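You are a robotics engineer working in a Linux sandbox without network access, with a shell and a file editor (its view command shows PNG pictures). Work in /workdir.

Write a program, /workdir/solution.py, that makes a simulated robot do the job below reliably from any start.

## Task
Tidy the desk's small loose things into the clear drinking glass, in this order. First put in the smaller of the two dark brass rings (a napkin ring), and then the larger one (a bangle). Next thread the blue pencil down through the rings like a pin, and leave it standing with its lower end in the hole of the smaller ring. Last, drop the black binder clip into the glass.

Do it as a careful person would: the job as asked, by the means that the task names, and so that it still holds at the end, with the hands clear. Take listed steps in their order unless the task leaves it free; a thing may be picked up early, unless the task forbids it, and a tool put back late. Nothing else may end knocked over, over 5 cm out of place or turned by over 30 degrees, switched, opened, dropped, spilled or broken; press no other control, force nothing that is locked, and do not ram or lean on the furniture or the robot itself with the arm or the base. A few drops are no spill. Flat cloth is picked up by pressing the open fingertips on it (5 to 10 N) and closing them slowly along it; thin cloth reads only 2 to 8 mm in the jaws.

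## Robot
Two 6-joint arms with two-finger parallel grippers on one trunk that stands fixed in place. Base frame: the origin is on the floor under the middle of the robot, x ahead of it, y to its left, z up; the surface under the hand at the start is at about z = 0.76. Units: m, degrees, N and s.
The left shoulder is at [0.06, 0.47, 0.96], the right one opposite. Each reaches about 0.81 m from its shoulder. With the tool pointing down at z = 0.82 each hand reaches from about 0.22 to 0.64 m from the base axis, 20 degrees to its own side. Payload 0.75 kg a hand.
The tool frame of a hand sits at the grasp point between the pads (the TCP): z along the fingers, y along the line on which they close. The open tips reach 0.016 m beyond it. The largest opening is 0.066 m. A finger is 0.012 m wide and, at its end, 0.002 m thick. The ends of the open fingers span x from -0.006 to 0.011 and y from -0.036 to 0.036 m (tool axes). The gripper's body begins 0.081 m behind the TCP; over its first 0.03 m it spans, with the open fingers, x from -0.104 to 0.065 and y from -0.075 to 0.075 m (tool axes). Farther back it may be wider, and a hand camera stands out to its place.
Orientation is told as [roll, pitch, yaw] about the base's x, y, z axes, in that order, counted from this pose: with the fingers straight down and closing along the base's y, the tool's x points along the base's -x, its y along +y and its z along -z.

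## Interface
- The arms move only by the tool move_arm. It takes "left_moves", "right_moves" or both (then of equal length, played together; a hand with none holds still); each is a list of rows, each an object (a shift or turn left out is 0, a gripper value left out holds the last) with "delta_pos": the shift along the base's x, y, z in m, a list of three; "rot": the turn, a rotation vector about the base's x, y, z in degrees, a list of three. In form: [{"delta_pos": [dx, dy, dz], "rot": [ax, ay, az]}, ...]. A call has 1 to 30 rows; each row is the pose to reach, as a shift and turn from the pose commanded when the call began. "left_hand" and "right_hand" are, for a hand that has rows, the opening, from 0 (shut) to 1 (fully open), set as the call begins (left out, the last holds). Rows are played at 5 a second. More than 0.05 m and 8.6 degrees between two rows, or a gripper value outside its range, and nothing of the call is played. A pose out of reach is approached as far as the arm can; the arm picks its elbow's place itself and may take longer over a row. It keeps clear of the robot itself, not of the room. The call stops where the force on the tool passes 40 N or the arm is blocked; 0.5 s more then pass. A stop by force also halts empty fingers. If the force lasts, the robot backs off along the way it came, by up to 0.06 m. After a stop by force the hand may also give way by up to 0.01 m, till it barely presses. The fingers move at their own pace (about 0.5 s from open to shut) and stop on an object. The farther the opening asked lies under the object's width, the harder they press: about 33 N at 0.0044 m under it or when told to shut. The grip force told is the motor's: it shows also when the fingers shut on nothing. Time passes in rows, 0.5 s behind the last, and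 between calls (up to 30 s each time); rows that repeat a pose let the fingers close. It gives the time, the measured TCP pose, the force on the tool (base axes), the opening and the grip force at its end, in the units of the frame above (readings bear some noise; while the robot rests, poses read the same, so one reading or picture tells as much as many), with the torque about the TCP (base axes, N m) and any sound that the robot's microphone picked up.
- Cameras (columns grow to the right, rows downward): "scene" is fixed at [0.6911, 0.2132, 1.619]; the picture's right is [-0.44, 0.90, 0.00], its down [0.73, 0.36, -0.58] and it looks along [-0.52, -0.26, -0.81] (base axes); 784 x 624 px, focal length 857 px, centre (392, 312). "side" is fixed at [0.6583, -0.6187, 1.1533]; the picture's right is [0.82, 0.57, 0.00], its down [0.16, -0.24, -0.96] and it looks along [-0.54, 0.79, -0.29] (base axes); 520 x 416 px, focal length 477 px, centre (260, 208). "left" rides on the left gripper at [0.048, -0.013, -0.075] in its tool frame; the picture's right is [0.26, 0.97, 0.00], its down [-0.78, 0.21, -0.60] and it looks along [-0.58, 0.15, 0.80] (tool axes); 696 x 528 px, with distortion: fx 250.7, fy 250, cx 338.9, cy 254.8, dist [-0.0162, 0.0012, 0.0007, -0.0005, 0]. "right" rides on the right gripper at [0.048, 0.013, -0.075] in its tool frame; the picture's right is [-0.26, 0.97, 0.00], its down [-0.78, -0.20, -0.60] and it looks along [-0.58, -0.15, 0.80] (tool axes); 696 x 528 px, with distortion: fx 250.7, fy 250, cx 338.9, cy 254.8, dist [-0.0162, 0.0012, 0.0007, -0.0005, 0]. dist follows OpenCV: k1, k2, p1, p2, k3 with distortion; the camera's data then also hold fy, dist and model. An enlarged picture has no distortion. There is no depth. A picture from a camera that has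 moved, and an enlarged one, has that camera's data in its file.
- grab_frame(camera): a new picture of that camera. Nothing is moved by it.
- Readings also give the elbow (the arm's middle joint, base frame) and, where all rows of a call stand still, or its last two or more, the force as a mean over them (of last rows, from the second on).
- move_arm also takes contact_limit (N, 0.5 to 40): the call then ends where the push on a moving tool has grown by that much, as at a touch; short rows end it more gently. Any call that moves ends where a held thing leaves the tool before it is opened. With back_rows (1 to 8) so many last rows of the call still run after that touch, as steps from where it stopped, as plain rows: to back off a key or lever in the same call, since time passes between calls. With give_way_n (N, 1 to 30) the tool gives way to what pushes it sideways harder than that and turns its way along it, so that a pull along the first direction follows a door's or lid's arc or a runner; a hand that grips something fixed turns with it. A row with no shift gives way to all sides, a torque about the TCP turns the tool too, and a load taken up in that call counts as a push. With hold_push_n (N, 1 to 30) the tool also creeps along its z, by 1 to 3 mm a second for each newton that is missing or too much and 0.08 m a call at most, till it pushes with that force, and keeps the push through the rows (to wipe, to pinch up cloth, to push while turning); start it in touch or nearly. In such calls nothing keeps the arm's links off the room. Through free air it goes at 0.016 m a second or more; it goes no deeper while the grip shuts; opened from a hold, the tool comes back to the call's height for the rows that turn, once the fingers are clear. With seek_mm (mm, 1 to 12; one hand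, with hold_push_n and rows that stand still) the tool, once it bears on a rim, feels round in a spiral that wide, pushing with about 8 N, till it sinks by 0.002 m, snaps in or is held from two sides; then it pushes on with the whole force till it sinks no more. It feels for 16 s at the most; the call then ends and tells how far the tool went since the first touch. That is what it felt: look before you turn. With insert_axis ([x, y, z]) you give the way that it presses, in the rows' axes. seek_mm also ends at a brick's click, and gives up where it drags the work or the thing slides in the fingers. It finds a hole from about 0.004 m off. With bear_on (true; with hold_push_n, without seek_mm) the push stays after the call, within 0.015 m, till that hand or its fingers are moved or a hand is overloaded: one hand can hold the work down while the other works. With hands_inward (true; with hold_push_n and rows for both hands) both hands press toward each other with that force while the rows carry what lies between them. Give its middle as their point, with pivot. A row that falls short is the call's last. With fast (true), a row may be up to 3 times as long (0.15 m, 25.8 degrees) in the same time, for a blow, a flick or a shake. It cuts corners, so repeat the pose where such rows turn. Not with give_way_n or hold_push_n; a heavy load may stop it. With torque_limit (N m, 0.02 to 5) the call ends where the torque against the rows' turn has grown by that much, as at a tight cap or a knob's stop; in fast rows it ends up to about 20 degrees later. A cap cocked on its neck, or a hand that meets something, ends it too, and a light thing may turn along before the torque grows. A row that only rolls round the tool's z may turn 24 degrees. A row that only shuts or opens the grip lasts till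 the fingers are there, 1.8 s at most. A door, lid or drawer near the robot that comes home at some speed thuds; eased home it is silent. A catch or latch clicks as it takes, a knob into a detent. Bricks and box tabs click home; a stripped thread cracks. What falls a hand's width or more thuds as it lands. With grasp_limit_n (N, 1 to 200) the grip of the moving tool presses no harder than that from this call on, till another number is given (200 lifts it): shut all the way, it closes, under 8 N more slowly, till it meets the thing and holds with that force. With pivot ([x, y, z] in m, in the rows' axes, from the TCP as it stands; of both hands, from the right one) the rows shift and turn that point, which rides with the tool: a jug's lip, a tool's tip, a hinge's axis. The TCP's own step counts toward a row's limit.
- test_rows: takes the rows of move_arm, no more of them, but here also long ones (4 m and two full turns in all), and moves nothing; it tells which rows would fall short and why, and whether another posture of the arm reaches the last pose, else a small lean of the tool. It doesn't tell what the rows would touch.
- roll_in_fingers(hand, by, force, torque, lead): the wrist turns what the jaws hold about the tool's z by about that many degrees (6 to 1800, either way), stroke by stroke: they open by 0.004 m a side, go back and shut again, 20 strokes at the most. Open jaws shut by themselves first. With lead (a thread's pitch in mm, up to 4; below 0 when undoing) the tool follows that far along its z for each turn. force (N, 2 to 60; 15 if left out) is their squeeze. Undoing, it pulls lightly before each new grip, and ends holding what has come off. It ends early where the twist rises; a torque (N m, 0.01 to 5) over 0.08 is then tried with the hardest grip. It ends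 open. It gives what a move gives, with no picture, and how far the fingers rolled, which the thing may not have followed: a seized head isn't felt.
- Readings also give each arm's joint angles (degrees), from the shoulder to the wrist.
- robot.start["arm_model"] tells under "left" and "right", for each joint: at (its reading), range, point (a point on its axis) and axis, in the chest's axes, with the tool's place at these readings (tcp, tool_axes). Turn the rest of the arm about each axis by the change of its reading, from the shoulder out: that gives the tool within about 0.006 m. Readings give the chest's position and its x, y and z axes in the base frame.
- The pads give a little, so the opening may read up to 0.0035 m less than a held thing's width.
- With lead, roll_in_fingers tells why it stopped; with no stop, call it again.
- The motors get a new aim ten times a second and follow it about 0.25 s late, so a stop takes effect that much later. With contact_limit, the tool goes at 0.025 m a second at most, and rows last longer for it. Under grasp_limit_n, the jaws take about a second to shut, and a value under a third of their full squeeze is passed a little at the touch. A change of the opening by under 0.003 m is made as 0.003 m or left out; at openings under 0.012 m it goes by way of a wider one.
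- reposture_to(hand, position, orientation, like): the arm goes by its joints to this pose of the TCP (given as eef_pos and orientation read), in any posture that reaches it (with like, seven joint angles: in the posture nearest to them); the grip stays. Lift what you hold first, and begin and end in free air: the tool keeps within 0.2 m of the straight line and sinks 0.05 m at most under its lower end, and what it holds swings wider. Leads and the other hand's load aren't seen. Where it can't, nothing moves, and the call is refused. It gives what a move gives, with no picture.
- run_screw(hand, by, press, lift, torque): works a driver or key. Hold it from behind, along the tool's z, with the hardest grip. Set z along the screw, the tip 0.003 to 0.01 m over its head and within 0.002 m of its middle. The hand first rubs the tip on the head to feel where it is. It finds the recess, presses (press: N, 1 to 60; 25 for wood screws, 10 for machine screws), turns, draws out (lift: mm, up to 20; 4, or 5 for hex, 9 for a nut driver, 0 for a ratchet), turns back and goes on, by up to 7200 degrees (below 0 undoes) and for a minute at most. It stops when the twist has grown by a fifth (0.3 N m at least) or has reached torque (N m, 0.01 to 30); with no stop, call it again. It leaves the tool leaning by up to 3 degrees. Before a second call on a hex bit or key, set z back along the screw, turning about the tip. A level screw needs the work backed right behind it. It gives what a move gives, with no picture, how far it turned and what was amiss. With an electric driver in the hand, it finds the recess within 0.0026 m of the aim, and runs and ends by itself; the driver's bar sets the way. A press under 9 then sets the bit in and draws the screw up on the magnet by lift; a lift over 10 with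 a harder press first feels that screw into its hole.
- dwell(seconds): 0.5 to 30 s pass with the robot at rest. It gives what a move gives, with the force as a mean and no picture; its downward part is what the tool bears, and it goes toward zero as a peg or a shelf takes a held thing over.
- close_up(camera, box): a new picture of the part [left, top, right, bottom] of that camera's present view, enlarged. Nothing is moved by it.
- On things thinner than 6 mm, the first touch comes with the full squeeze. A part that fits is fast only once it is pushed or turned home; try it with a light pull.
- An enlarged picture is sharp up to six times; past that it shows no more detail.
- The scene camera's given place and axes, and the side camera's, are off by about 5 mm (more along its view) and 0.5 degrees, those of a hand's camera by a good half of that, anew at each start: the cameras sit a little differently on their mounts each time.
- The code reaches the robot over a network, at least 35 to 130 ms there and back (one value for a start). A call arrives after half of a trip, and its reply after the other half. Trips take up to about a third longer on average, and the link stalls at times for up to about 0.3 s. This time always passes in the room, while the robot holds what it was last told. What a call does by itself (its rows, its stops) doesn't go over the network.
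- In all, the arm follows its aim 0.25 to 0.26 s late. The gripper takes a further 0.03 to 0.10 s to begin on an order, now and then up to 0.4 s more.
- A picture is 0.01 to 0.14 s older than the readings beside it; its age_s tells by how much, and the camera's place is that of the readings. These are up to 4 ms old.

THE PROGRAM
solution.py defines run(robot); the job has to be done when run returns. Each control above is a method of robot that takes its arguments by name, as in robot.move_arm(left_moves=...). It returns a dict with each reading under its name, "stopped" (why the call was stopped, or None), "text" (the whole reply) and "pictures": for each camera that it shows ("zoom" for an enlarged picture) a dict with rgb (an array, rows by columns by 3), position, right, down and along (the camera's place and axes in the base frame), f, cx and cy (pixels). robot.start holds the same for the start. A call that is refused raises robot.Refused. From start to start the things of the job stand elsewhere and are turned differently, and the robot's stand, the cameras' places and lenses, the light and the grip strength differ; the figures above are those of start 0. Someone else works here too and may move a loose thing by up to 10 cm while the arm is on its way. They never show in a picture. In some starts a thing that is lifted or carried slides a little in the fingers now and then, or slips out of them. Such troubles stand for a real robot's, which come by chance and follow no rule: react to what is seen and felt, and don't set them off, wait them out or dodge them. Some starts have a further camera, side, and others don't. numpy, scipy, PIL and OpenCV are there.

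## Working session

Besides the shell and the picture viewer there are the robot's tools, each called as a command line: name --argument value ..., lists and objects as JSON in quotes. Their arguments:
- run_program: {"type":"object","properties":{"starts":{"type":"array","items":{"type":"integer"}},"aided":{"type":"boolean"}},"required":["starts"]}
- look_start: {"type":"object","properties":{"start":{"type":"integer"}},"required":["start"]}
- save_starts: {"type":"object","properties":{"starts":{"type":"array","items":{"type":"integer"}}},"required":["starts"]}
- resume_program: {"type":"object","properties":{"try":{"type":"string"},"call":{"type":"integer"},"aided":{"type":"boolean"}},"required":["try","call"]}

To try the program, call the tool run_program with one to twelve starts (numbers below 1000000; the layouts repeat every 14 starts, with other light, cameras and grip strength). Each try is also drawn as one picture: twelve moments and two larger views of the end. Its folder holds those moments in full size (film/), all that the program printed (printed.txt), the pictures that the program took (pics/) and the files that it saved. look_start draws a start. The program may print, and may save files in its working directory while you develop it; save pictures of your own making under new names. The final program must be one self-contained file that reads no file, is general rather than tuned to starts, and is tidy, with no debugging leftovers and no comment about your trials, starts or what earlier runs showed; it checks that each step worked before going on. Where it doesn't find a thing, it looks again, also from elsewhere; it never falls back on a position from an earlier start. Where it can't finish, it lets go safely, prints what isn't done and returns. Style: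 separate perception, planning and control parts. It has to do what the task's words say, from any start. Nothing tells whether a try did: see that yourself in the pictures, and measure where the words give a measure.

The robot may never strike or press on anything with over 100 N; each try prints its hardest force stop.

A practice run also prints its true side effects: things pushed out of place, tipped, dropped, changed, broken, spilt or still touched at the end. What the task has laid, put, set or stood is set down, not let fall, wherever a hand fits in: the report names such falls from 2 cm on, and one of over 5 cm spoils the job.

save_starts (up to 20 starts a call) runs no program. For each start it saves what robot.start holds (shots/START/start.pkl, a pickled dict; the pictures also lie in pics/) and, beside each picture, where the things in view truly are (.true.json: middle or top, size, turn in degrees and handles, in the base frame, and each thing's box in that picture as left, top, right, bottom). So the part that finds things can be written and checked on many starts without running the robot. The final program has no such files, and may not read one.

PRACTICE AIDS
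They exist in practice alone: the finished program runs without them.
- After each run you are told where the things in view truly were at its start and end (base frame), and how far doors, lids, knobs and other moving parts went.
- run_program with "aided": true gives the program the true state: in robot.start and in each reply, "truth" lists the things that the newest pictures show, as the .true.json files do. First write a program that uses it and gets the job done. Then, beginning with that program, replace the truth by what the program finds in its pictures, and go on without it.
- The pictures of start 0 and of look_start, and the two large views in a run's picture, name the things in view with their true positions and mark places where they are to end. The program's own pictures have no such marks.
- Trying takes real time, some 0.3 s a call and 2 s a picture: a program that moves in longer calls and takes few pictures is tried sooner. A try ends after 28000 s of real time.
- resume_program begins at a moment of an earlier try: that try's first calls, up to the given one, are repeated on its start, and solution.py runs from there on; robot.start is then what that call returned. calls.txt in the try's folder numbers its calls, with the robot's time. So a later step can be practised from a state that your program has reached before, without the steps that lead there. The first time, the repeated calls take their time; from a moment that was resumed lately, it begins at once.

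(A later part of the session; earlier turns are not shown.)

View /workdir/v/a.png

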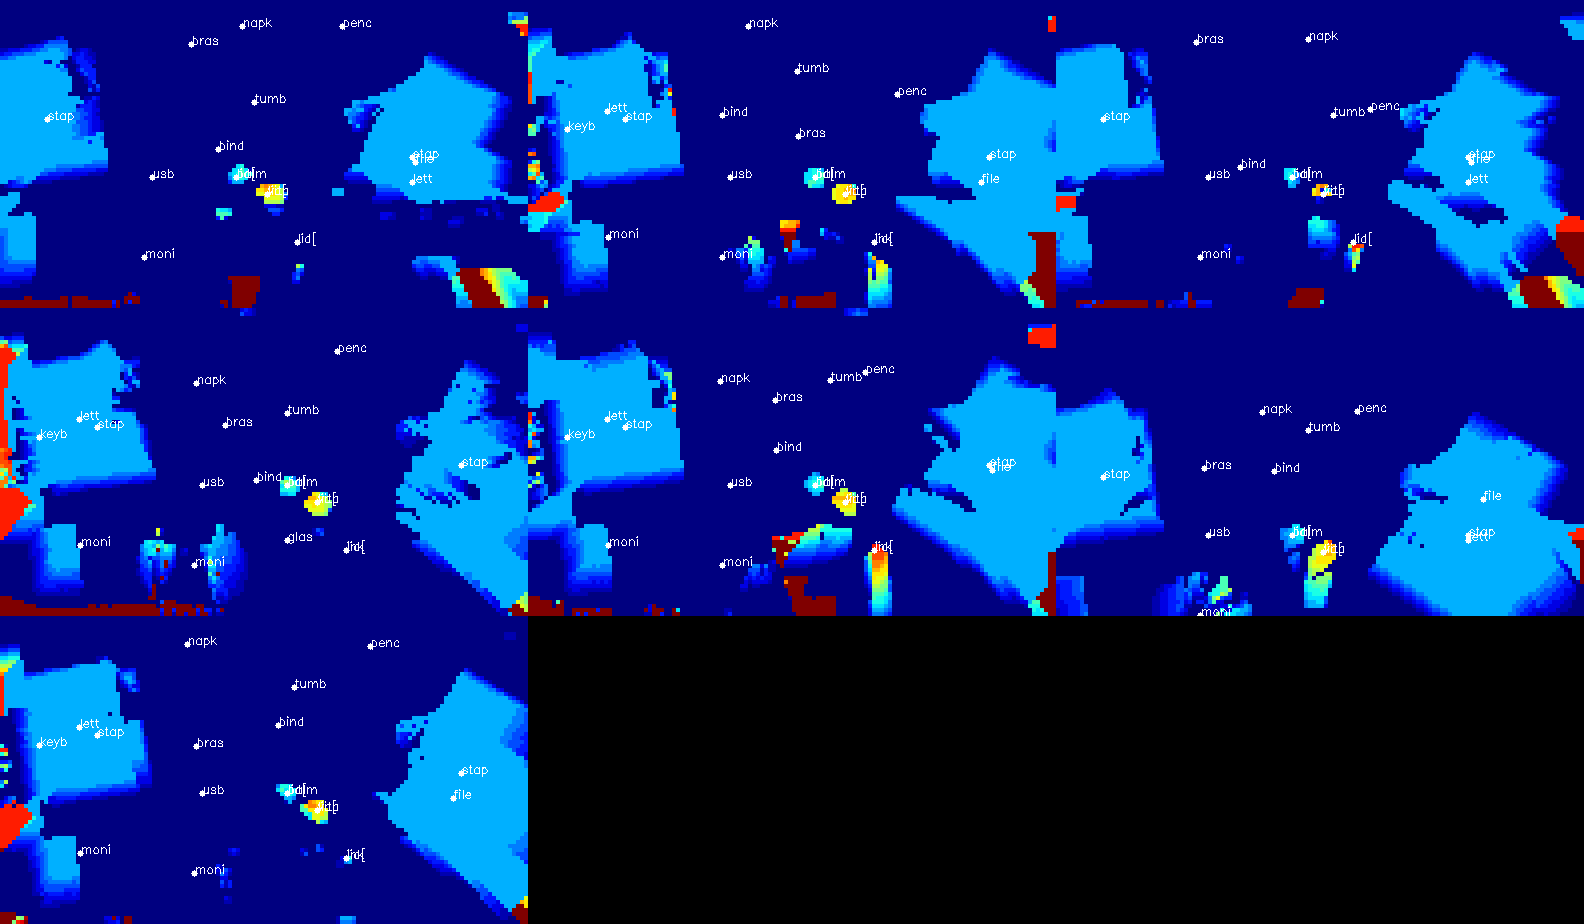

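```bash
cd /workdir; ls; ls src dev runs | head -80; wc -l src/*; cat src/00_base.py
```

```text
dev
mont.py
pics
runs
shots
solution.py
src
start0
tab.py
v
dev:
__pycache__
collect.py
ctl0.py
data.py
env.py
feat.py
kin0.py
lib0.py
lp.py
plot.py
t1.py
t2.py
t3.py
t4.py
t5.py
t6.py
t7.py
tips.py
tips2.py

runs:
002_start4
003_start4
004_start4
005_start4
006_start4
006_start5
007_start0
008_start0
008_start4
009_start7
010_start4
011_start4
012_start14
012_start15
012_start16
012_start17
012_start18
012_start19
012_start20

src:
00_base.py
10_camera.py
20_things.py
25_room.py
40_control.py
  217 src/00_base.py
  163 src/10_camera.py
  295 src/20_things.py
  209 src/25_room.py
  117 src/40_control.py
 1001 total
"""Put two brass rings, a pencil and a binder clip into a drinking glass.

The parts of this file: geometry, perception, planning, control, and the job itself.
Lengths are in metres and angles in degrees, in the robot's base frame.
"""
import copy
from dataclasses import dataclass, field, replace
from functools import partial

import cv2
import numpy as np
from scipy import ndimage
from scipy.optimize import least_squares
from scipy.spatial import cKDTree
from scipy.spatial.transform import Rotation

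# ======================================================================================
# Geometry
# ======================================================================================

UP = np.array([0.0, 0.0, 1.0])
TOOL_DOWN = np.diag([-1.0, 1.0, -1.0])
DESK_Z = 0.76

FULL_GAP = 0.066
TIP = np.array([0.0025, 0.0, 0.016])

RING, BANGLE, PENCIL, CLIP, GLASS = "napkin ring", "bangle", "pencil", "binder clip", "glass"
RADIUS = {RING: 0.0196, BANGLE: 0.0294, GLASS: 0.0387}
TUBE = 0.006
RIM_Z = DESK_Z + 0.092
FLOOR_Z = DESK_Z + 0.012
PENCIL_LENGTH = 0.172
PENCIL_BLUE = (0.016, 0.150)
REST_Z = {RING: DESK_Z + TUBE, BANGLE: DESK_Z + TUBE, PENCIL: DESK_Z + 0.004, CLIP: DESK_Z + 0.006, GLASS: RIM_Z - 0.001}


def unit(v):
    v = np.asarray(v, float)
    return v / np.maximum(np.linalg.norm(v, axis=-1, keepdims=True), 1e-12)


def norm(v):
    return float(np.linalg.norm(v))


def turn(rotvec):
    """The rotation matrix of a rotation vector."""
    return Rotation.from_rotvec(np.asarray(rotvec, float), degrees=True).as_matrix()


def turn_between(first, second):
    """The rotation vector that takes one orientation to another."""
    return Rotation.from_matrix(second @ first.T).as_rotvec(degrees=True)


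def heading(azimuth):
    """The level unit vector of an azimuth."""
    a = np.radians(azimuth)
    return np.stack([np.cos(a), np.sin(a), np.zeros_like(a)], axis=-1)


def azimuth_of(v):
    return float(np.degrees(np.arctan2(v[1], v[0])))


def angle_between(a, b):
    return float(np.degrees(np.arccos(np.clip(unit(a) @ unit(b), -1, 1))))


def at_height(point, z):
    return np.array([point[0], point[1], z])


def axis_turn(axis, angle):
    """Rotation matrices about a base axis (0, 1 or 2), for one angle or an array of them."""
    a = np.radians(np.asarray(angle, float))
    i, j = (axis + 1) % 3, (axis + 2) % 3
    m = np.zeros(a.shape + (3, 3))
    m[..., axis, axis] = 1
    m[..., i, i] = m[..., j, j] = np.cos(a)
    m[..., j, i] = np.sin(a)
    m[..., i, j] = -np.sin(a)
    return m


def tool_axes(yaw, pitch):
    """The tool's axes with its camera facing an azimuth, and its fingers raised that way from straight down."""
    return axis_turn(2, yaw) @ axis_turn(1, -np.asarray(pitch, float)) @ TOOL_DOWN


def finger_edge(back, gap, x_side, y_side, outer=True):
    """Points on one long edge of a finger, so far back from its tip, in tool axes."""
    wide = 0.005 + 0.26 * np.minimum(back, 0.07)
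    thick = 0.0035 + (0.33 if x_side else 0.44) * np.minimum(back, 0.055) if outer else 0.06 * back
    return np.stack([TIP[0] + x_side * wide, y_side * (gap / 2 + thick), TIP[2] - back], axis=-1)


def circle(radius, count):
    return radius * heading(np.arange(count) * 360.0 / count)


def tipped(tilts):
    """The rotation matrices of level rotation vectors, which are given as rows of (x, y)."""
    return turn(np.column_stack([tilts, np.zeros(len(tilts))]))


@dataclass
class Thing:
    """Where a thing is.

    The point is the centre of a ring, of the glass's rim or of the clip's body, or the pencil's tip.
    The way is a ring's axis, the way the pencil points, or the way the clip's handles point.
    """
    kind: str
    point: np.ndarray
    way: np.ndarray = field(default_factory=UP.copy)
    score: float = 0.0

    def placed(self, pos, axes):
        """A thing given in tool axes, in the room."""
        return replace(self, point=pos + axes @ self.point, way=axes @ self.way)

    def held(self, pos, axes):
        """A thing given in the room, in tool axes."""
        return replace(self, point=(self.point - pos) @ axes, way=self.way @ axes)

    def frame(self):
        """Axes whose third is the thing's way."""
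        first = unit(np.cross([0.3, 0.95, 0.1], self.way))
        return np.column_stack([first, np.cross(self.way, first), self.way])

    def spine(self):
        """The centres of a chain of balls that fills the thing, and the balls' radius."""
        if self.kind == PENCIL:
            return self.point - np.linspace(0, PENCIL_LENGTH, 18)[:, None] * self.way, 0.005
        if self.kind == CLIP:
            return self.point + np.linspace(0, 0.032, 4)[:, None] * self.way, 0.015
        return self.point + circle(RADIUS[self.kind], 16) @ self.frame().T, TUBE


class Kinematics:
    """One arm: waist, shoulder, elbow, forearm roll, wrist pitch and wrist roll.

    The hand truly lies a little off its readings: turned by the skew, and shifted by the offset.
    """

    JOINTS = [0, 1, 3, 4, 5, 6]
    FLANGE = np.array([[0.0, 0.0, 1.0], [0.0, 1.0, 0.0], [-1.0, 0.0, 0.0]])

    def __init__(self, model, chest):
        points = np.array(model["point"])
        shoulder, elbow, wrist = points[1], points[3], points[5]
        self.shoulder = shoulder + np.round(chest, 3)
        self.upper = norm(elbow - shoulder)
        self.fore = norm(wrist - elbow)
        self.hand = norm(np.array(model["tcp"]) - wrist)
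        self.crank = angle_between(elbow - shoulder, UP) - model["at"][1]
        spin = np.sign(model["axis"][0][2])
        self.signs = np.array([spin, 1, 1, spin, 1, spin])
        self.limits = np.sort(np.array(model["range"])[self.JOINTS] * self.signs[:, None])
        self.skew, self.offset = np.eye(3), np.zeros(3)

    def from_reading(self, angles):
        return np.array(angles)[self.JOINTS] * self.signs

    def chain(self, q):
        """Elbow, wrist, TCP and tool axes for joint angles, as the robot reckons them."""
        q = np.asarray(q, float)
        waist = axis_turn(2, q[..., 0])
        elbow = self.shoulder + self.upper * (waist @ axis_turn(1, q[..., 1] + self.crank))[..., 2]
        fore = waist @ axis_turn(1, q[..., 1] + q[..., 2] - 90)
        wrist = elbow + self.fore * fore[..., 0]
        axes = fore @ axis_turn(0, q[..., 3]) @ axis_turn(1, q[..., 4]) @ axis_turn(0, q[..., 5]) @ self.FLANGE
        return elbow, wrist, wrist + self.hand * axes[..., 2], axes

    def corrected(self, pos, axes):
        return pos + self.offset, self.skew @ axes

    def pose(self, q):
        return self.corrected(*self.chain(q)[2:])

    def to_wrist(self, pos, axes):
        return pos - self.offset - self.hand * axes[..., 2] @ self.skew - self.shoulder

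    def stretch(self, pos, axes):
        """The wrist's distance from the shoulder, as a share of the most that it can be."""
        return np.linalg.norm(self.to_wrist(pos, axes), axis=-1) / (self.upper + self.fore)

    def within_reach(self, pos, axes):
        """The place nearest to a given one, at its height, that the arm reaches with ease."""
        w = self.to_wrist(pos, axes)
        most = np.sqrt(max((0.975 * (self.upper + self.fore)) ** 2 - w[2] ** 2, 0.04))
        return pos - unit(at_height(w, 0)) * max(norm(w[:2]) - most, 0)

    def joints(self, pos, axes):
        """Joint angles for a pose, with the elbow up and the wrist bent down; the arm is straight if out of reach."""
        w = self.to_wrist(pos, axes)
        d = np.clip(np.linalg.norm(w, axis=-1), 0.05, 0.9995 * (self.upper + self.fore))
        lift = np.degrees(np.arccos((self.upper ** 2 + d ** 2 - self.fore ** 2) / (2 * self.upper * d)))
        inner = np.degrees(np.arccos((self.upper ** 2 + self.fore ** 2 - d ** 2) / (2 * self.upper * self.fore)))
        waist = np.degrees(np.arctan2(w[..., 1], w[..., 0]))
        shoulder = np.degrees(np.arctan2(np.hypot(w[..., 0], w[..., 1]), w[..., 2])) - lift - self.crank
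        elbow = 180 - inner + self.crank
        fore = axis_turn(2, waist) @ axis_turn(1, shoulder + elbow - 90)
        m = np.swapaxes(fore, -1, -2) @ self.skew.T @ axes @ self.FLANGE.T
        wrist = np.degrees([np.arctan2(m[..., 1, 0], -m[..., 2, 0]), np.arccos(np.clip(m[..., 0, 0], -1, 1)),
                            np.arctan2(m[..., 0, 1], m[..., 0, 2])])
        return np.stack([waist, shoulder, elbow, *wrist], axis=-1)

    def jacobian(self, q):
        """Shift of the TCP and turn of the tool per degree of each joint."""
        pos, axes = self.pose(q)
        moved, turned = self.pose(q + 0.01 * np.eye(6))
        spins = Rotation.from_matrix(turned @ axes.T).as_rotvec(degrees=True)
        return (moved - pos).T / 0.01, spins.T / 0.01
```

```bash
cd /workdir; cat src/10_camera.py src/20_things.py
```

```text
# ======================================================================================
# Perception: pictures
# ======================================================================================


def lookup(image, xy, outside=0.0):
    """The image's values at any array of (column, row) places."""
    flat = np.asarray(xy, np.float32).reshape(-1, 2)
    rows = np.resize(flat, (len(flat) // 4096 + 1, 4096, 2))
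    values = cv2.remap(image, rows, None, cv2.INTER_LINEAR, borderValue=(outside,) * 4)
    return values.reshape(-1, *image.shape[2:])[:len(flat)].reshape(xy.shape[:-1] + image.shape[2:])


def blur(image, sigma):
    return cv2.GaussianBlur(image, (0, 0), sigma)


def grid(*axes):
    """All combinations of the values of some axes, one to a row."""
    return np.stack(np.meshgrid(*axes, indexing="ij"), axis=-1).reshape(-1, len(axes))


def climb(score, start, steps, reaches=(3, 2, 2)):
    """Maximise a score of rows of parameters, on grids that get finer; gives the best row and its score."""
    best, steps = np.asarray(start, float), np.asarray(steps, float)
    for reach in reaches:
        rows = best + steps * grid(*[np.arange(-n, n + 1) for n in np.broadcast_to(reach, best.shape)])
        scores = score(rows)
        best, steps = rows[np.argmax(scores)], steps / 2.5
    return best, float(scores.max())


def white_balance(rgb):
    """Gains that make the picture's least red parts, which are the robot and paper, grey."""
    pixels = rgb[::4, ::4].reshape(-1, 3).astype(float)
    logs = np.log(pixels[(pixels.min(axis=1) > 20) & (pixels.max(axis=1) < 250)])
    order = np.argsort(logs[:, 0] - logs[:, 2])
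    grey = np.median((logs - logs.mean(axis=1, keepdims=True))[order[len(order) // 20:len(order) // 3]], axis=0)
    return np.exp(-grey).astype(np.float32)


class View:
    """A picture, the camera that took it, and which of its pixels show the room."""

    def __init__(self, picture, gains):
        self.rgb = picture["rgb"] * gains
        self.position = np.array(picture["position"], float)
        self.axes = np.column_stack([picture["right"], picture["down"], picture["along"]])
        self.focal = np.array([picture["f"], picture.get("fy", picture["f"])])
        self.middle = np.array([picture["cx"], picture["cy"]])
        self.lens = picture.get("dist", np.zeros(4))[:4]
        self.clear = np.ones(self.rgb.shape[:2], np.float32)

    def moved(self, shift=0.0, spin=np.eye(3), pivot=0.0):
        """The same picture, held to be taken from a corrected place."""
        other = copy.copy(self)
        other.position = pivot + spin @ (self.position - pivot) + shift
        other.axes = spin @ self.axes
        return other

    def project(self, points):
        local = (points - self.position) @ self.axes
        depth = np.maximum(local[..., 2], 0.3 * np.linalg.norm(local, axis=-1))
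        x, y = local[..., 0] / depth, local[..., 1] / depth
        k1, k2, p1, p2 = self.lens
        r2 = x * x + y * y
        swell = 1 + k1 * r2 + k2 * r2 * r2
        return self.middle + self.focal * np.stack([x * swell + 2 * p1 * x * y + p2 * (r2 + 2 * x * x),
                                                    y * swell + 2 * p2 * x * y + p1 * (r2 + 2 * y * y)], axis=-1)

    def shows(self, points):
        return lookup(self.clear, self.project(points)) > 0.99

    def hide(self, points):
        """Mark what lies behind the convex hull of some points as not seen."""
        cv2.fillConvexPoly(self.clear, cv2.convexHull(self.project(points).astype(np.int32)), 0)

    def grain(self, point):
        """The size of a pixel at a point."""
        return norm(point - self.position) / self.focal[0]


class Patch:
    """A view laid out on a plane at a fixed scale, with the colour measures that tell the things from wood."""

    def __init__(self, view, centre, half, step, axes=np.eye(3)):
        self.view, self.centre, self.step, self.axes = view, np.asarray(centre, float), step, axes
        self.middle = np.round(np.broadcast_to(half, 2) / step).astype(int)
        cells = np.stack(np.meshgrid(*[np.arange(2 * n + 1) for n in self.middle]), axis=-1)
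        pixels = view.project(self.point(cells))
        self.seen = (lookup(view.clear, pixels) > 0.99).astype(np.float32)
        red, green, blue = np.moveaxis(np.log(lookup(view.rgb, pixels) + 4), -1, 0)
        self.light = (red + green + blue) / 3
        self.redness = red - blue
        self.brass = (green - blue) - 0.55 * (red - green)

    def point(self, cells):
        """The points of the plane at (column, row) places."""
        return self.centre + (self.step * (np.asarray(cells) - self.middle)) @ self.axes[:, :2].T

    def cell(self, points):
        """The (column, row) places at which the camera sees any points."""
        eye = (self.view.position - self.centre) @ self.axes
        rays = (points - self.view.position) @ self.axes
        return (eye[:2] - rays[..., :2] * eye[2] / rays[..., 2:]) / self.step + self.middle

    def at(self, image, points):
        return lookup(image, self.cell(points))

    def blur(self, image, sigma):
        return blur(image * self.seen, sigma / self.step) / (blur(self.seen, sigma / self.step) + 1e-4)

    def peaks(self, image, apart, count):
        """The points at which an image is highest, best first."""
        size = int(apart / self.step) | 1
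        rows, columns = np.nonzero((image >= cv2.dilate(image, np.ones((size, size)))) & (image > 0.02))
        best = np.argsort(-image[rows, columns])[:count]
        return self.point(np.column_stack([columns[best], rows[best]]))


def hide_fingers(view, pos, axes, gap):
    """Mark the parts of a hand's picture that its own gripper fills."""
    for side in (-1, 1):
        for back in ([-0.0015, 0.03], [0.03, 0.047], [0.047, 0.085]):
            edges = [finger_edge(np.array(back), gap + wider, x, side, outer) + [0.001 * x, 0, 0]
                     for x in (-1, 0, 1) for outer, wider in ((True, 0.002), (False, -0.003))]
            view.hide(pos + np.vstack(edges) @ axes.T)
    view.clear[int(0.88 * len(view.clear)):] = 0


def finger_outline(gap):
    """Points on the fingertips' outline as a hand's camera sees it, and points just beyond each of them."""
    points, beyond = [], []
    for side in (-1, 1):
        near = finger_edge(np.array([0.0, 0.025]), gap, 1, side)
        far = finger_edge(np.array([0.0, 0.03]), gap, -1, side, outer=False)
        for first, last in (near, far, (finger_edge(0.0, gap, 1, side, outer=False), far[0])):
            run = np.linspace(first, last, 12)[1:-1]
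            points.append(run)
            beyond.append(run + 0.01 * (last - first))
    return np.vstack(points), np.vstack(beyond)


def fit_mount(shots):
    """Where a hand's camera sits beside its given place, in tool axes, from the fingertips in its pictures."""
    edges = 0
    for shot in shots:
        logs = np.log(blur(shot.view.rgb, 1.0) + 4)
        dx, dy = cv2.Sobel(logs, -1, 1, 0), cv2.Sobel(logs, -1, 0, 1)
        tensor = np.stack([(dx * dx).sum(-1), 2 * (dx * dy).sum(-1), (dy * dy).sum(-1)], axis=-1)
        edges = edges + tensor / (tensor[..., :1] + tensor[..., 2:] + 0.02) ** 0.8
    view, axes = shots[-1].view, shots[-1].axes
    points, beyond = (shots[-1].pos + p @ axes.T for p in finger_outline(shots[-1].gap))
    along = unit(view.project(beyond) - view.project(points))
    across = np.stack([along[:, 1] ** 2, -along[:, 0] * along[:, 1], along[:, 0] ** 2], axis=-1)

    def score(shifts):
        pixels = view.project(points - (shifts @ axes.T)[:, None])
        return (lookup(edges, pixels) * across).sum(-1).mean(-1)

    return climb(score, np.zeros(3), [0.001, 0.001, 0.001], (11, 2, 2))[0]


# ======================================================================================
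# Perception: the things
# ======================================================================================


def soft(x, scale):
    """Squash values into -1 to 1, so that no one spot decides a match."""
    return x / np.sqrt(x * x + scale * scale)


def share(values, seen, least=0.5):
    """The mean of the values that were seen; it shrinks where less than a share of them was."""
    return (values * seen).sum(-1) / np.maximum(seen.sum(-1), least * seen.shape[-1])


def across(patch, points, tangents, offsets):
    """Places in a patch at some distances to the side of a curve in space, as the camera sees it."""
    sideways = unit(np.cross(tangents, points - patch.view.position))
    cells = patch.cell(points)
    per_metre = (patch.cell(points + 0.002 * sideways) - cells) / 0.002
    return cells + np.reshape(offsets, (-1,) + (1,) * cells.ndim) * per_metre


def hoop(centres, frames, radius, count):
    """Points and tangents of circles."""
    spokes = circle(1.0, count)
    flipped = np.swapaxes(frames, -1, -2)
    return centres[:, None] + radius * spokes @ flipped, np.cross(UP, spokes) @ flipped


def line_strength(patch, images, cells):
    """How much the middle of three rows of places stands out as a thin line, light or dark, and greyer."""
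    light, redness = (lookup(image, cells) for image in images)
    bright = np.minimum(light[1] - light[0], light[1] - light[2])
    dark = np.minimum(light[0] - light[1], light[2] - light[1])
    grey = np.minimum(redness[0], redness[2]) - redness[1]
    strength = np.maximum(np.maximum(bright, dark), 0) + np.maximum(grey, 0)
    return strength / (strength + 0.08), lookup(patch.seen, cells).min(axis=0) > 0.99


def sight_frame(view, point):
    """Axes whose third runs along the line of sight to a point."""
    ray = unit(point - view.position)
    first = unit(np.cross(view.axes[:, 1], ray))
    return np.column_stack([first, np.cross(ray, first), ray])


def ring_match(patch, brass, kind, least, centres, frames=np.eye(3)):
    """How well brass rings at these places and in these planes fit a patch, up to 1."""
    cells = across(patch, *hoop(centres, frames, RADIUS[kind], 36), [-0.0078, -0.0035, 0.0035, 0.0078])
    values, seen = lookup(brass, cells), lookup(patch.seen, cells) > 0.99
    steps = soft(np.concatenate([values[1] - values[0], values[2] - values[3]], axis=-1), 0.15)
    return share(steps, np.concatenate([seen[0] & seen[1], seen[2] & seen[3]], axis=-1), least)


def rim_match(patch, images, least, centres, frames=np.eye(3)):
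    width = max(0.0028, 2.2 * patch.view.grain(patch.centre))
    cells = across(patch, *hoop(centres, frames, RADIUS[GLASS], 72), [-width, 0, width])
    return share(*line_strength(patch, images, cells), least)


def fit_round(view, kind, guess, least=0.75, reach=0.004, frame=np.eye(3)):
    """Refine a ring or the glass's rim; its size in the picture tells how far off it is."""
    grain = view.grain(guess)
    patch = Patch(view, guess, RADIUS[kind] + 0.03, np.clip(0.8 * grain, 0.0004, 0.001), frame)
    if kind == GLASS:
        match = partial(rim_match, patch, [patch.blur(image, 0.0006) for image in (patch.light, patch.redness)], least)
    else:
        match = partial(ring_match, patch, patch.blur(patch.brass, 0.001), kind, least)
    sight = sight_frame(view, guess)
    deep = 0.025 * norm(guess - view.position)

    def score(rows):
        return match(guess + rows @ sight.T, frame) - 0.002 * (rows[:, 2] / deep) ** 2

    wide = int(reach / 0.0012)
    best, value = climb(score, np.zeros(3), [0.0012, 0.0012, deep], ((wide, wide, 4), 2, 2))
    return Thing(kind, guess + sight @ best, frame[:, 2], value)


def kernel_grid(patch, half):
    steps = np.arange(-int(half / patch.step), int(half / patch.step) + 1) * patch.step
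    return np.meshgrid(steps, steps)


def ring_spots(patch, kind):
    """How much each place of a patch looks like the middle of a brass ring."""
    x, y = kernel_grid(patch, RADIUS[kind] + 0.016)
    off = np.hypot(x, y) - RADIUS[kind]
    brass = soft(patch.blur(patch.brass, 0.0012) - np.median(patch.brass[patch.seen > 0]) - 0.08, 0.1) / 2
    means = []
    for zone in (abs(off) < 0.004, (off < -0.008) & (off > -0.016), (off > 0.008) & (off < 0.014)):
        kernel = (zone / zone.sum()).astype(np.float32)
        cover = cv2.filter2D(patch.seen, -1, kernel, borderType=cv2.BORDER_CONSTANT)
        means.append(cv2.filter2D(brass * patch.seen, -1, kernel) / np.maximum(cover, 0.4))
    return means[0] - np.maximum(means[1], means[2])


def rim_spots(patch):
    """How much the edges round each place of a patch run along a circle as wide as the glass's rim."""
    tensor = 0
    for image in (patch.light, patch.redness):
        image = patch.blur(image, 0.001)
        xx, xy, yy = (cv2.Sobel(image, -1, *order) * (0.001 / patch.step) ** 2 for order in ((2, 0), (1, 1), (0, 2)))
        tensor = tensor + np.stack([xx * xx - yy * yy, 2 * xy * (xx + yy), xx * xx + yy * yy + 2 * xy * xy], axis=-1)
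    tensor = tensor * cv2.erode(patch.seen, np.ones((7, 7)))[..., None]
    x, y = kernel_grid(patch, RADIUS[GLASS] + 0.006)
    band = np.exp(-0.5 * ((np.hypot(x, y) - RADIUS[GLASS]) / 0.0016) ** 2)
    twice = 2 * np.arctan2(y, x)
    return sum(cv2.filter2D(tensor[..., i] / (tensor[..., 2] + 0.003), -1, band * wave(twice) / band.sum(),
                            borderType=cv2.BORDER_CONSTANT) for i, wave in enumerate((np.cos, np.sin)))


def blackness(patch):
    """How much each place of a patch is without colour and no lighter than the wood."""
    seen = patch.seen > 0
    wood = seen & (patch.redness >= np.percentile(patch.redness[seen], 60))
    redness, brass, light = (patch.blur(image, 0.001) for image in (patch.redness, patch.brass, patch.light))
    colour = np.hypot(redness / max(0.5 * np.median(redness[wood]), 0.12), brass / 0.15)
    return patch.seen / (1 + colour ** 4) * (0.5 - 0.5 * soft(light - np.median(light[wood]) - 0.25, 0.08))


def clip_spots(patch):
    """How much each place of a patch looks like a small black thing."""
    black = blackness(patch)
    return (patch.blur(black, 0.006) - patch.blur(black, 0.02)) * patch.seen


CLIP_BODY = np.array([[x, y, z] for y in (-0.016, 0.016)
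                      for x, z in ((-0.0105, -0.006), (0.011, -0.006), (-0.006, 0.0095), (0.011, -0.002))])
CLIP_WIRE = np.array([[0.017, -0.005], [0.036, -0.0057], [0.040, -0.003], [0.040, 0.003], [0.036, 0.0057], [0.017, 0.005]])


def clip_outline(ray):
    """Points and tangents round the clip's body as seen along a ray, and along its handles; all in its own axes."""
    flat = CLIP_BODY[:, :2] - CLIP_BODY[:, 2:] * ray[:2] / ray[2]
    hull = cv2.convexHull(flat.astype(np.float32))[:, 0]
    curves = []
    for corners, count, height in ((np.vstack([hull, hull[:1]]), 40, 0.0), (CLIP_WIRE, 24, -0.002)):
        run = np.r_[0, np.cumsum(np.linalg.norm(np.diff(corners, axis=0), axis=1))]
        marks = np.linspace(0, run[-1], count + 1)
        path = np.column_stack([np.interp(marks, run, corners[:, 0]), np.interp(marks, run, corners[:, 1]),
                                np.full(count + 1, height)])
        curves += [(path[1:] + path[:-1]) / 2, unit(np.diff(path, axis=0))]
    return curves


def fit_clip(view, guess):
    """Fit the outline of the clip's body and the wire of its handles about a place on the desk."""
    patch = Patch(view, guess, 0.065, np.clip(0.8 * view.grain(guess), 0.0004, 0.001))
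    fine = [patch.blur(image, 0.0005) for image in (patch.light, patch.redness)]
    light, redness = (patch.blur(image, 0.0009) for image in (patch.light, patch.redness))
    black = blackness(patch)
    width = max(0.002, 2 * view.grain(guess))

    def score(rows):
        scores = np.zeros(len(rows))
        for yaw in np.unique(rows[:, 2]):
            chosen, frame = rows[:, 2] == yaw, axis_turn(2, yaw)
            centres = (guess + rows[chosen] * [1, 1, 0])[:, None]
            body, body_way, wire, wire_way = (c @ frame.T for c in clip_outline((guess - view.position) @ frame))
            cells = across(patch, centres + body, body_way, [0.0018, -0.0018, 0.004, -0.005])
            bright, red, dark = (lookup(image, cells) for image in (light, redness, black))
            seen = lookup(patch.seen, cells).min(axis=0) > 0.99
            edge = share(soft(red[1] - red[0] + 0.5 * np.clip(bright[1] - bright[0], -0.1, 0.15), 0.1), seen, 0.8)
            solid = share(dark[2] - dark[3], seen, 0.8)
            line = share(*line_strength(patch, fine, across(patch, centres + wire, wire_way, [-width, 0, width])), 0.7)
            scores[chosen] = np.cbrt(np.maximum(edge, 0) * np.maximum(solid, 0) * line)
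        return scores

    rough = grid(np.arange(-4, 5) * 0.0017, np.arange(-4, 5) * 0.0017, np.arange(0, 360, 7.5))
    best, value = climb(score, rough[np.argmax(score(rough))], [0.0008, 0.0008, 3.0], (2, 2))
    return Thing(CLIP, guess + best * [1, 1, 0], heading(best[2]), value)


def blueness(patch):
    """How much bluer than grey, and than what lies round it, each place of a patch is."""
    redness = patch.blur(patch.redness, 0.001)
    size = int(0.016 / patch.step) | 1
    around = cv2.morphologyEx(redness, cv2.MORPH_CLOSE, np.ones((size, size)))
    return (np.minimum(around, 0) - redness) * patch.seen


def blue_line(patch, blue):
    """The straight line through the most blue of a patch, as a point and a direction."""
    rows, columns = np.nonzero(blue > max(0.12, 0.35 * blue.max()))
    if len(rows) * patch.step ** 2 < 0.00008:
        return None
    cells = np.column_stack([columns, rows]).astype(float)
    normals = heading(np.arange(180.0))[:, :2]
    offsets = np.round(cells[::len(cells) // 1500 + 1] @ normals.T * patch.step / 0.002).astype(int)
    votes = np.stack([np.bincount(column - offsets.min(), minlength=np.ptp(offsets) + 1) for column in offsets.T])
    votes = ndimage.uniform_filter1d(votes.astype(float), 3, axis=1)
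    angle, offset = np.unravel_index(np.argmax(votes), votes.shape)
    normal = normals[angle]
    middle = normal * (offset + offsets.min()) * 0.002 / patch.step
    for _ in range(3):
        near = cells[abs((cells - middle) @ normal) * patch.step < 0.006]
        middle = near.mean(axis=0)
        way, normal = np.linalg.svd(near - middle, full_matrices=False)[2]
    return patch.point(middle), patch.axes[:, :2] @ way


def pencil_match(patch, blue, tips, way):
    """How well pencils with these tips fit: a wooden point, the blue shaft, and nothing blue beyond."""
    first, last = PENCIL_BLUE
    total = 0
    zones = ((first - 0.009, first - 0.001, 0.5), (first + 0.001, first + 0.009, 1), (first + 0.01, last - 0.01, 2),
             (last - 0.009, last - 0.001, 1), (last + 0.001, last + 0.012, 0.5))
    for index, (near, far, weight) in enumerate(zones):
        points = tips[:, None] - np.linspace(near, far, 40 if index == 2 else 8)[:, None] * way
        match = soft(patch.at(blue, points) - 0.1, 0.15) * (1 if 0 < index < 4 else -2)
        if index in (0, 4):
            wood = soft(patch.at(patch.brass + 0.5 * patch.redness, points) - 0.2, 0.15)
            match = match + wood * (1 if index == 0 else -1)
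        total = total + weight * (match * (patch.at(patch.seen, points) > 0.99)).mean(axis=-1)
    return total / 6


def fit_pencil(patch, pointing=None):
    """The pencil that lies in the plane of a patch, and points roughly some way if that is known."""
    blue = blueness(patch)
    line = blue_line(patch, blue)
    if line is None:
        return []
    middle, way = line
    found = []
    for way in (way, -way) if pointing is None else [way if way @ pointing > 0 else -way]:
        tips = middle + np.arange(0, PENCIL_LENGTH, 0.0005)[:, None] * way
        scores = pencil_match(patch, blue, tips, way)
        found.append(Thing(PENCIL, tips[np.argmax(scores)], way, float(scores.max())))
    return [max(found, key=lambda thing: thing.score)]


def find_things(view, kind, centre, half, least=0.75):
    """What in a view may be a thing of some kind, at rest on the desk within a box; best first."""
    centre = at_height(centre, REST_Z[kind])
    patch = Patch(view, centre, np.add(half, 0.1 if kind == PENCIL else 0.045), 0.001)
    if patch.seen.sum() < 1000:
        return []
    if kind == PENCIL:
        return fit_pencil(patch)
    spots = rim_spots(patch) if kind == GLASS else clip_spots(patch) if kind == CLIP else ring_spots(patch, kind)
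    guesses = [p for p in patch.peaks(spots, 0.03, 40) if np.all(abs(p - centre)[:2] < half)][:6 if kind == CLIP else 3]
    found = [fit_clip(view, guess) if kind == CLIP else fit_round(view, kind, guess, least) for guess in guesses]
    return sorted(found, key=lambda thing: -thing.score)


def fit_tilted_ring(views, guess, tilts, depths, least=0.6):
    """Fit a ring that needn't lie level to some views, starting from the best of some tilts and heights."""
    matches = []
    for view in views:
        patch = Patch(view, guess.point, 0.07, np.clip(0.8 * view.grain(guess.point), 0.0005, 0.001),
                      sight_frame(view, guess.point))
        matches.append(partial(ring_match, patch, patch.blur(patch.brass, 0.001), guess.kind, least))
    frame = guess.frame()

    def score(rows):
        return np.mean([match(guess.point + rows[:, :3], frame @ tipped(rows[:, 3:])) for match in matches], axis=0)

    rough = grid([0], [0], depths, tilts, tilts)
    best, value = climb(score, rough[np.argmax(score(rough))], [0.002, 0.002, 0.002, 5, 5], (2, 2))
    return Thing(guess.kind, guess.point + best[:3], (frame @ tipped(best[None, 3:]))[0, :, 2], value)


def fit_upright_pencil(views, guess, doubt):
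    """Fit a pencil that points down to its lines in some views; the score counts the views that agree."""
    middle = guess.point - 0.07 * guess.way
    planes = []
    for view in views:
        facing = unit(np.cross(guess.way, middle - view.position))
        patch = Patch(view, middle, (0.075, 0.115), 0.0008, np.column_stack([facing, guess.way, np.cross(facing, guess.way)]))
        for seen in fit_pencil(patch, guess.way):
            if seen.score > 0.2:
                planes.append((view, seen, unit(np.cross(seen.point - view.position, seen.way))))
    frame = guess.frame()

    def pencil(x):
        return replace(guess, point=guess.point + x[:3], way=unit(frame @ [x[3], x[4], 1]))

    def errors(x):
        trial = pencil(x)
        ends = trial.point - np.array([[0.03], [0.12]]) * trial.way
        rows = []
        for view, seen, normal in planes:
            lengthwise = np.cross(normal, unit(seen.point - view.position)) @ (trial.point - view.position)
            rows.append(np.r_[(ends - view.position) @ normal / (0.0005 + view.grain(middle)),
                              lengthwise / 0.004 * (seen.score > 0.55)])
        return np.reshape(rows, (-1, 3))

    fit = least_squares(lambda x: np.r_[errors(x).ravel(), x / ([doubt] * 3 + [8 * doubt] * 2)], np.zeros(5),
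                        x_scale=0.01, loss="soft_l1")
    return replace(pencil(fit.x), score=float((abs(errors(fit.x)[:, :2]) < 2.5).all(axis=1).sum()))
```

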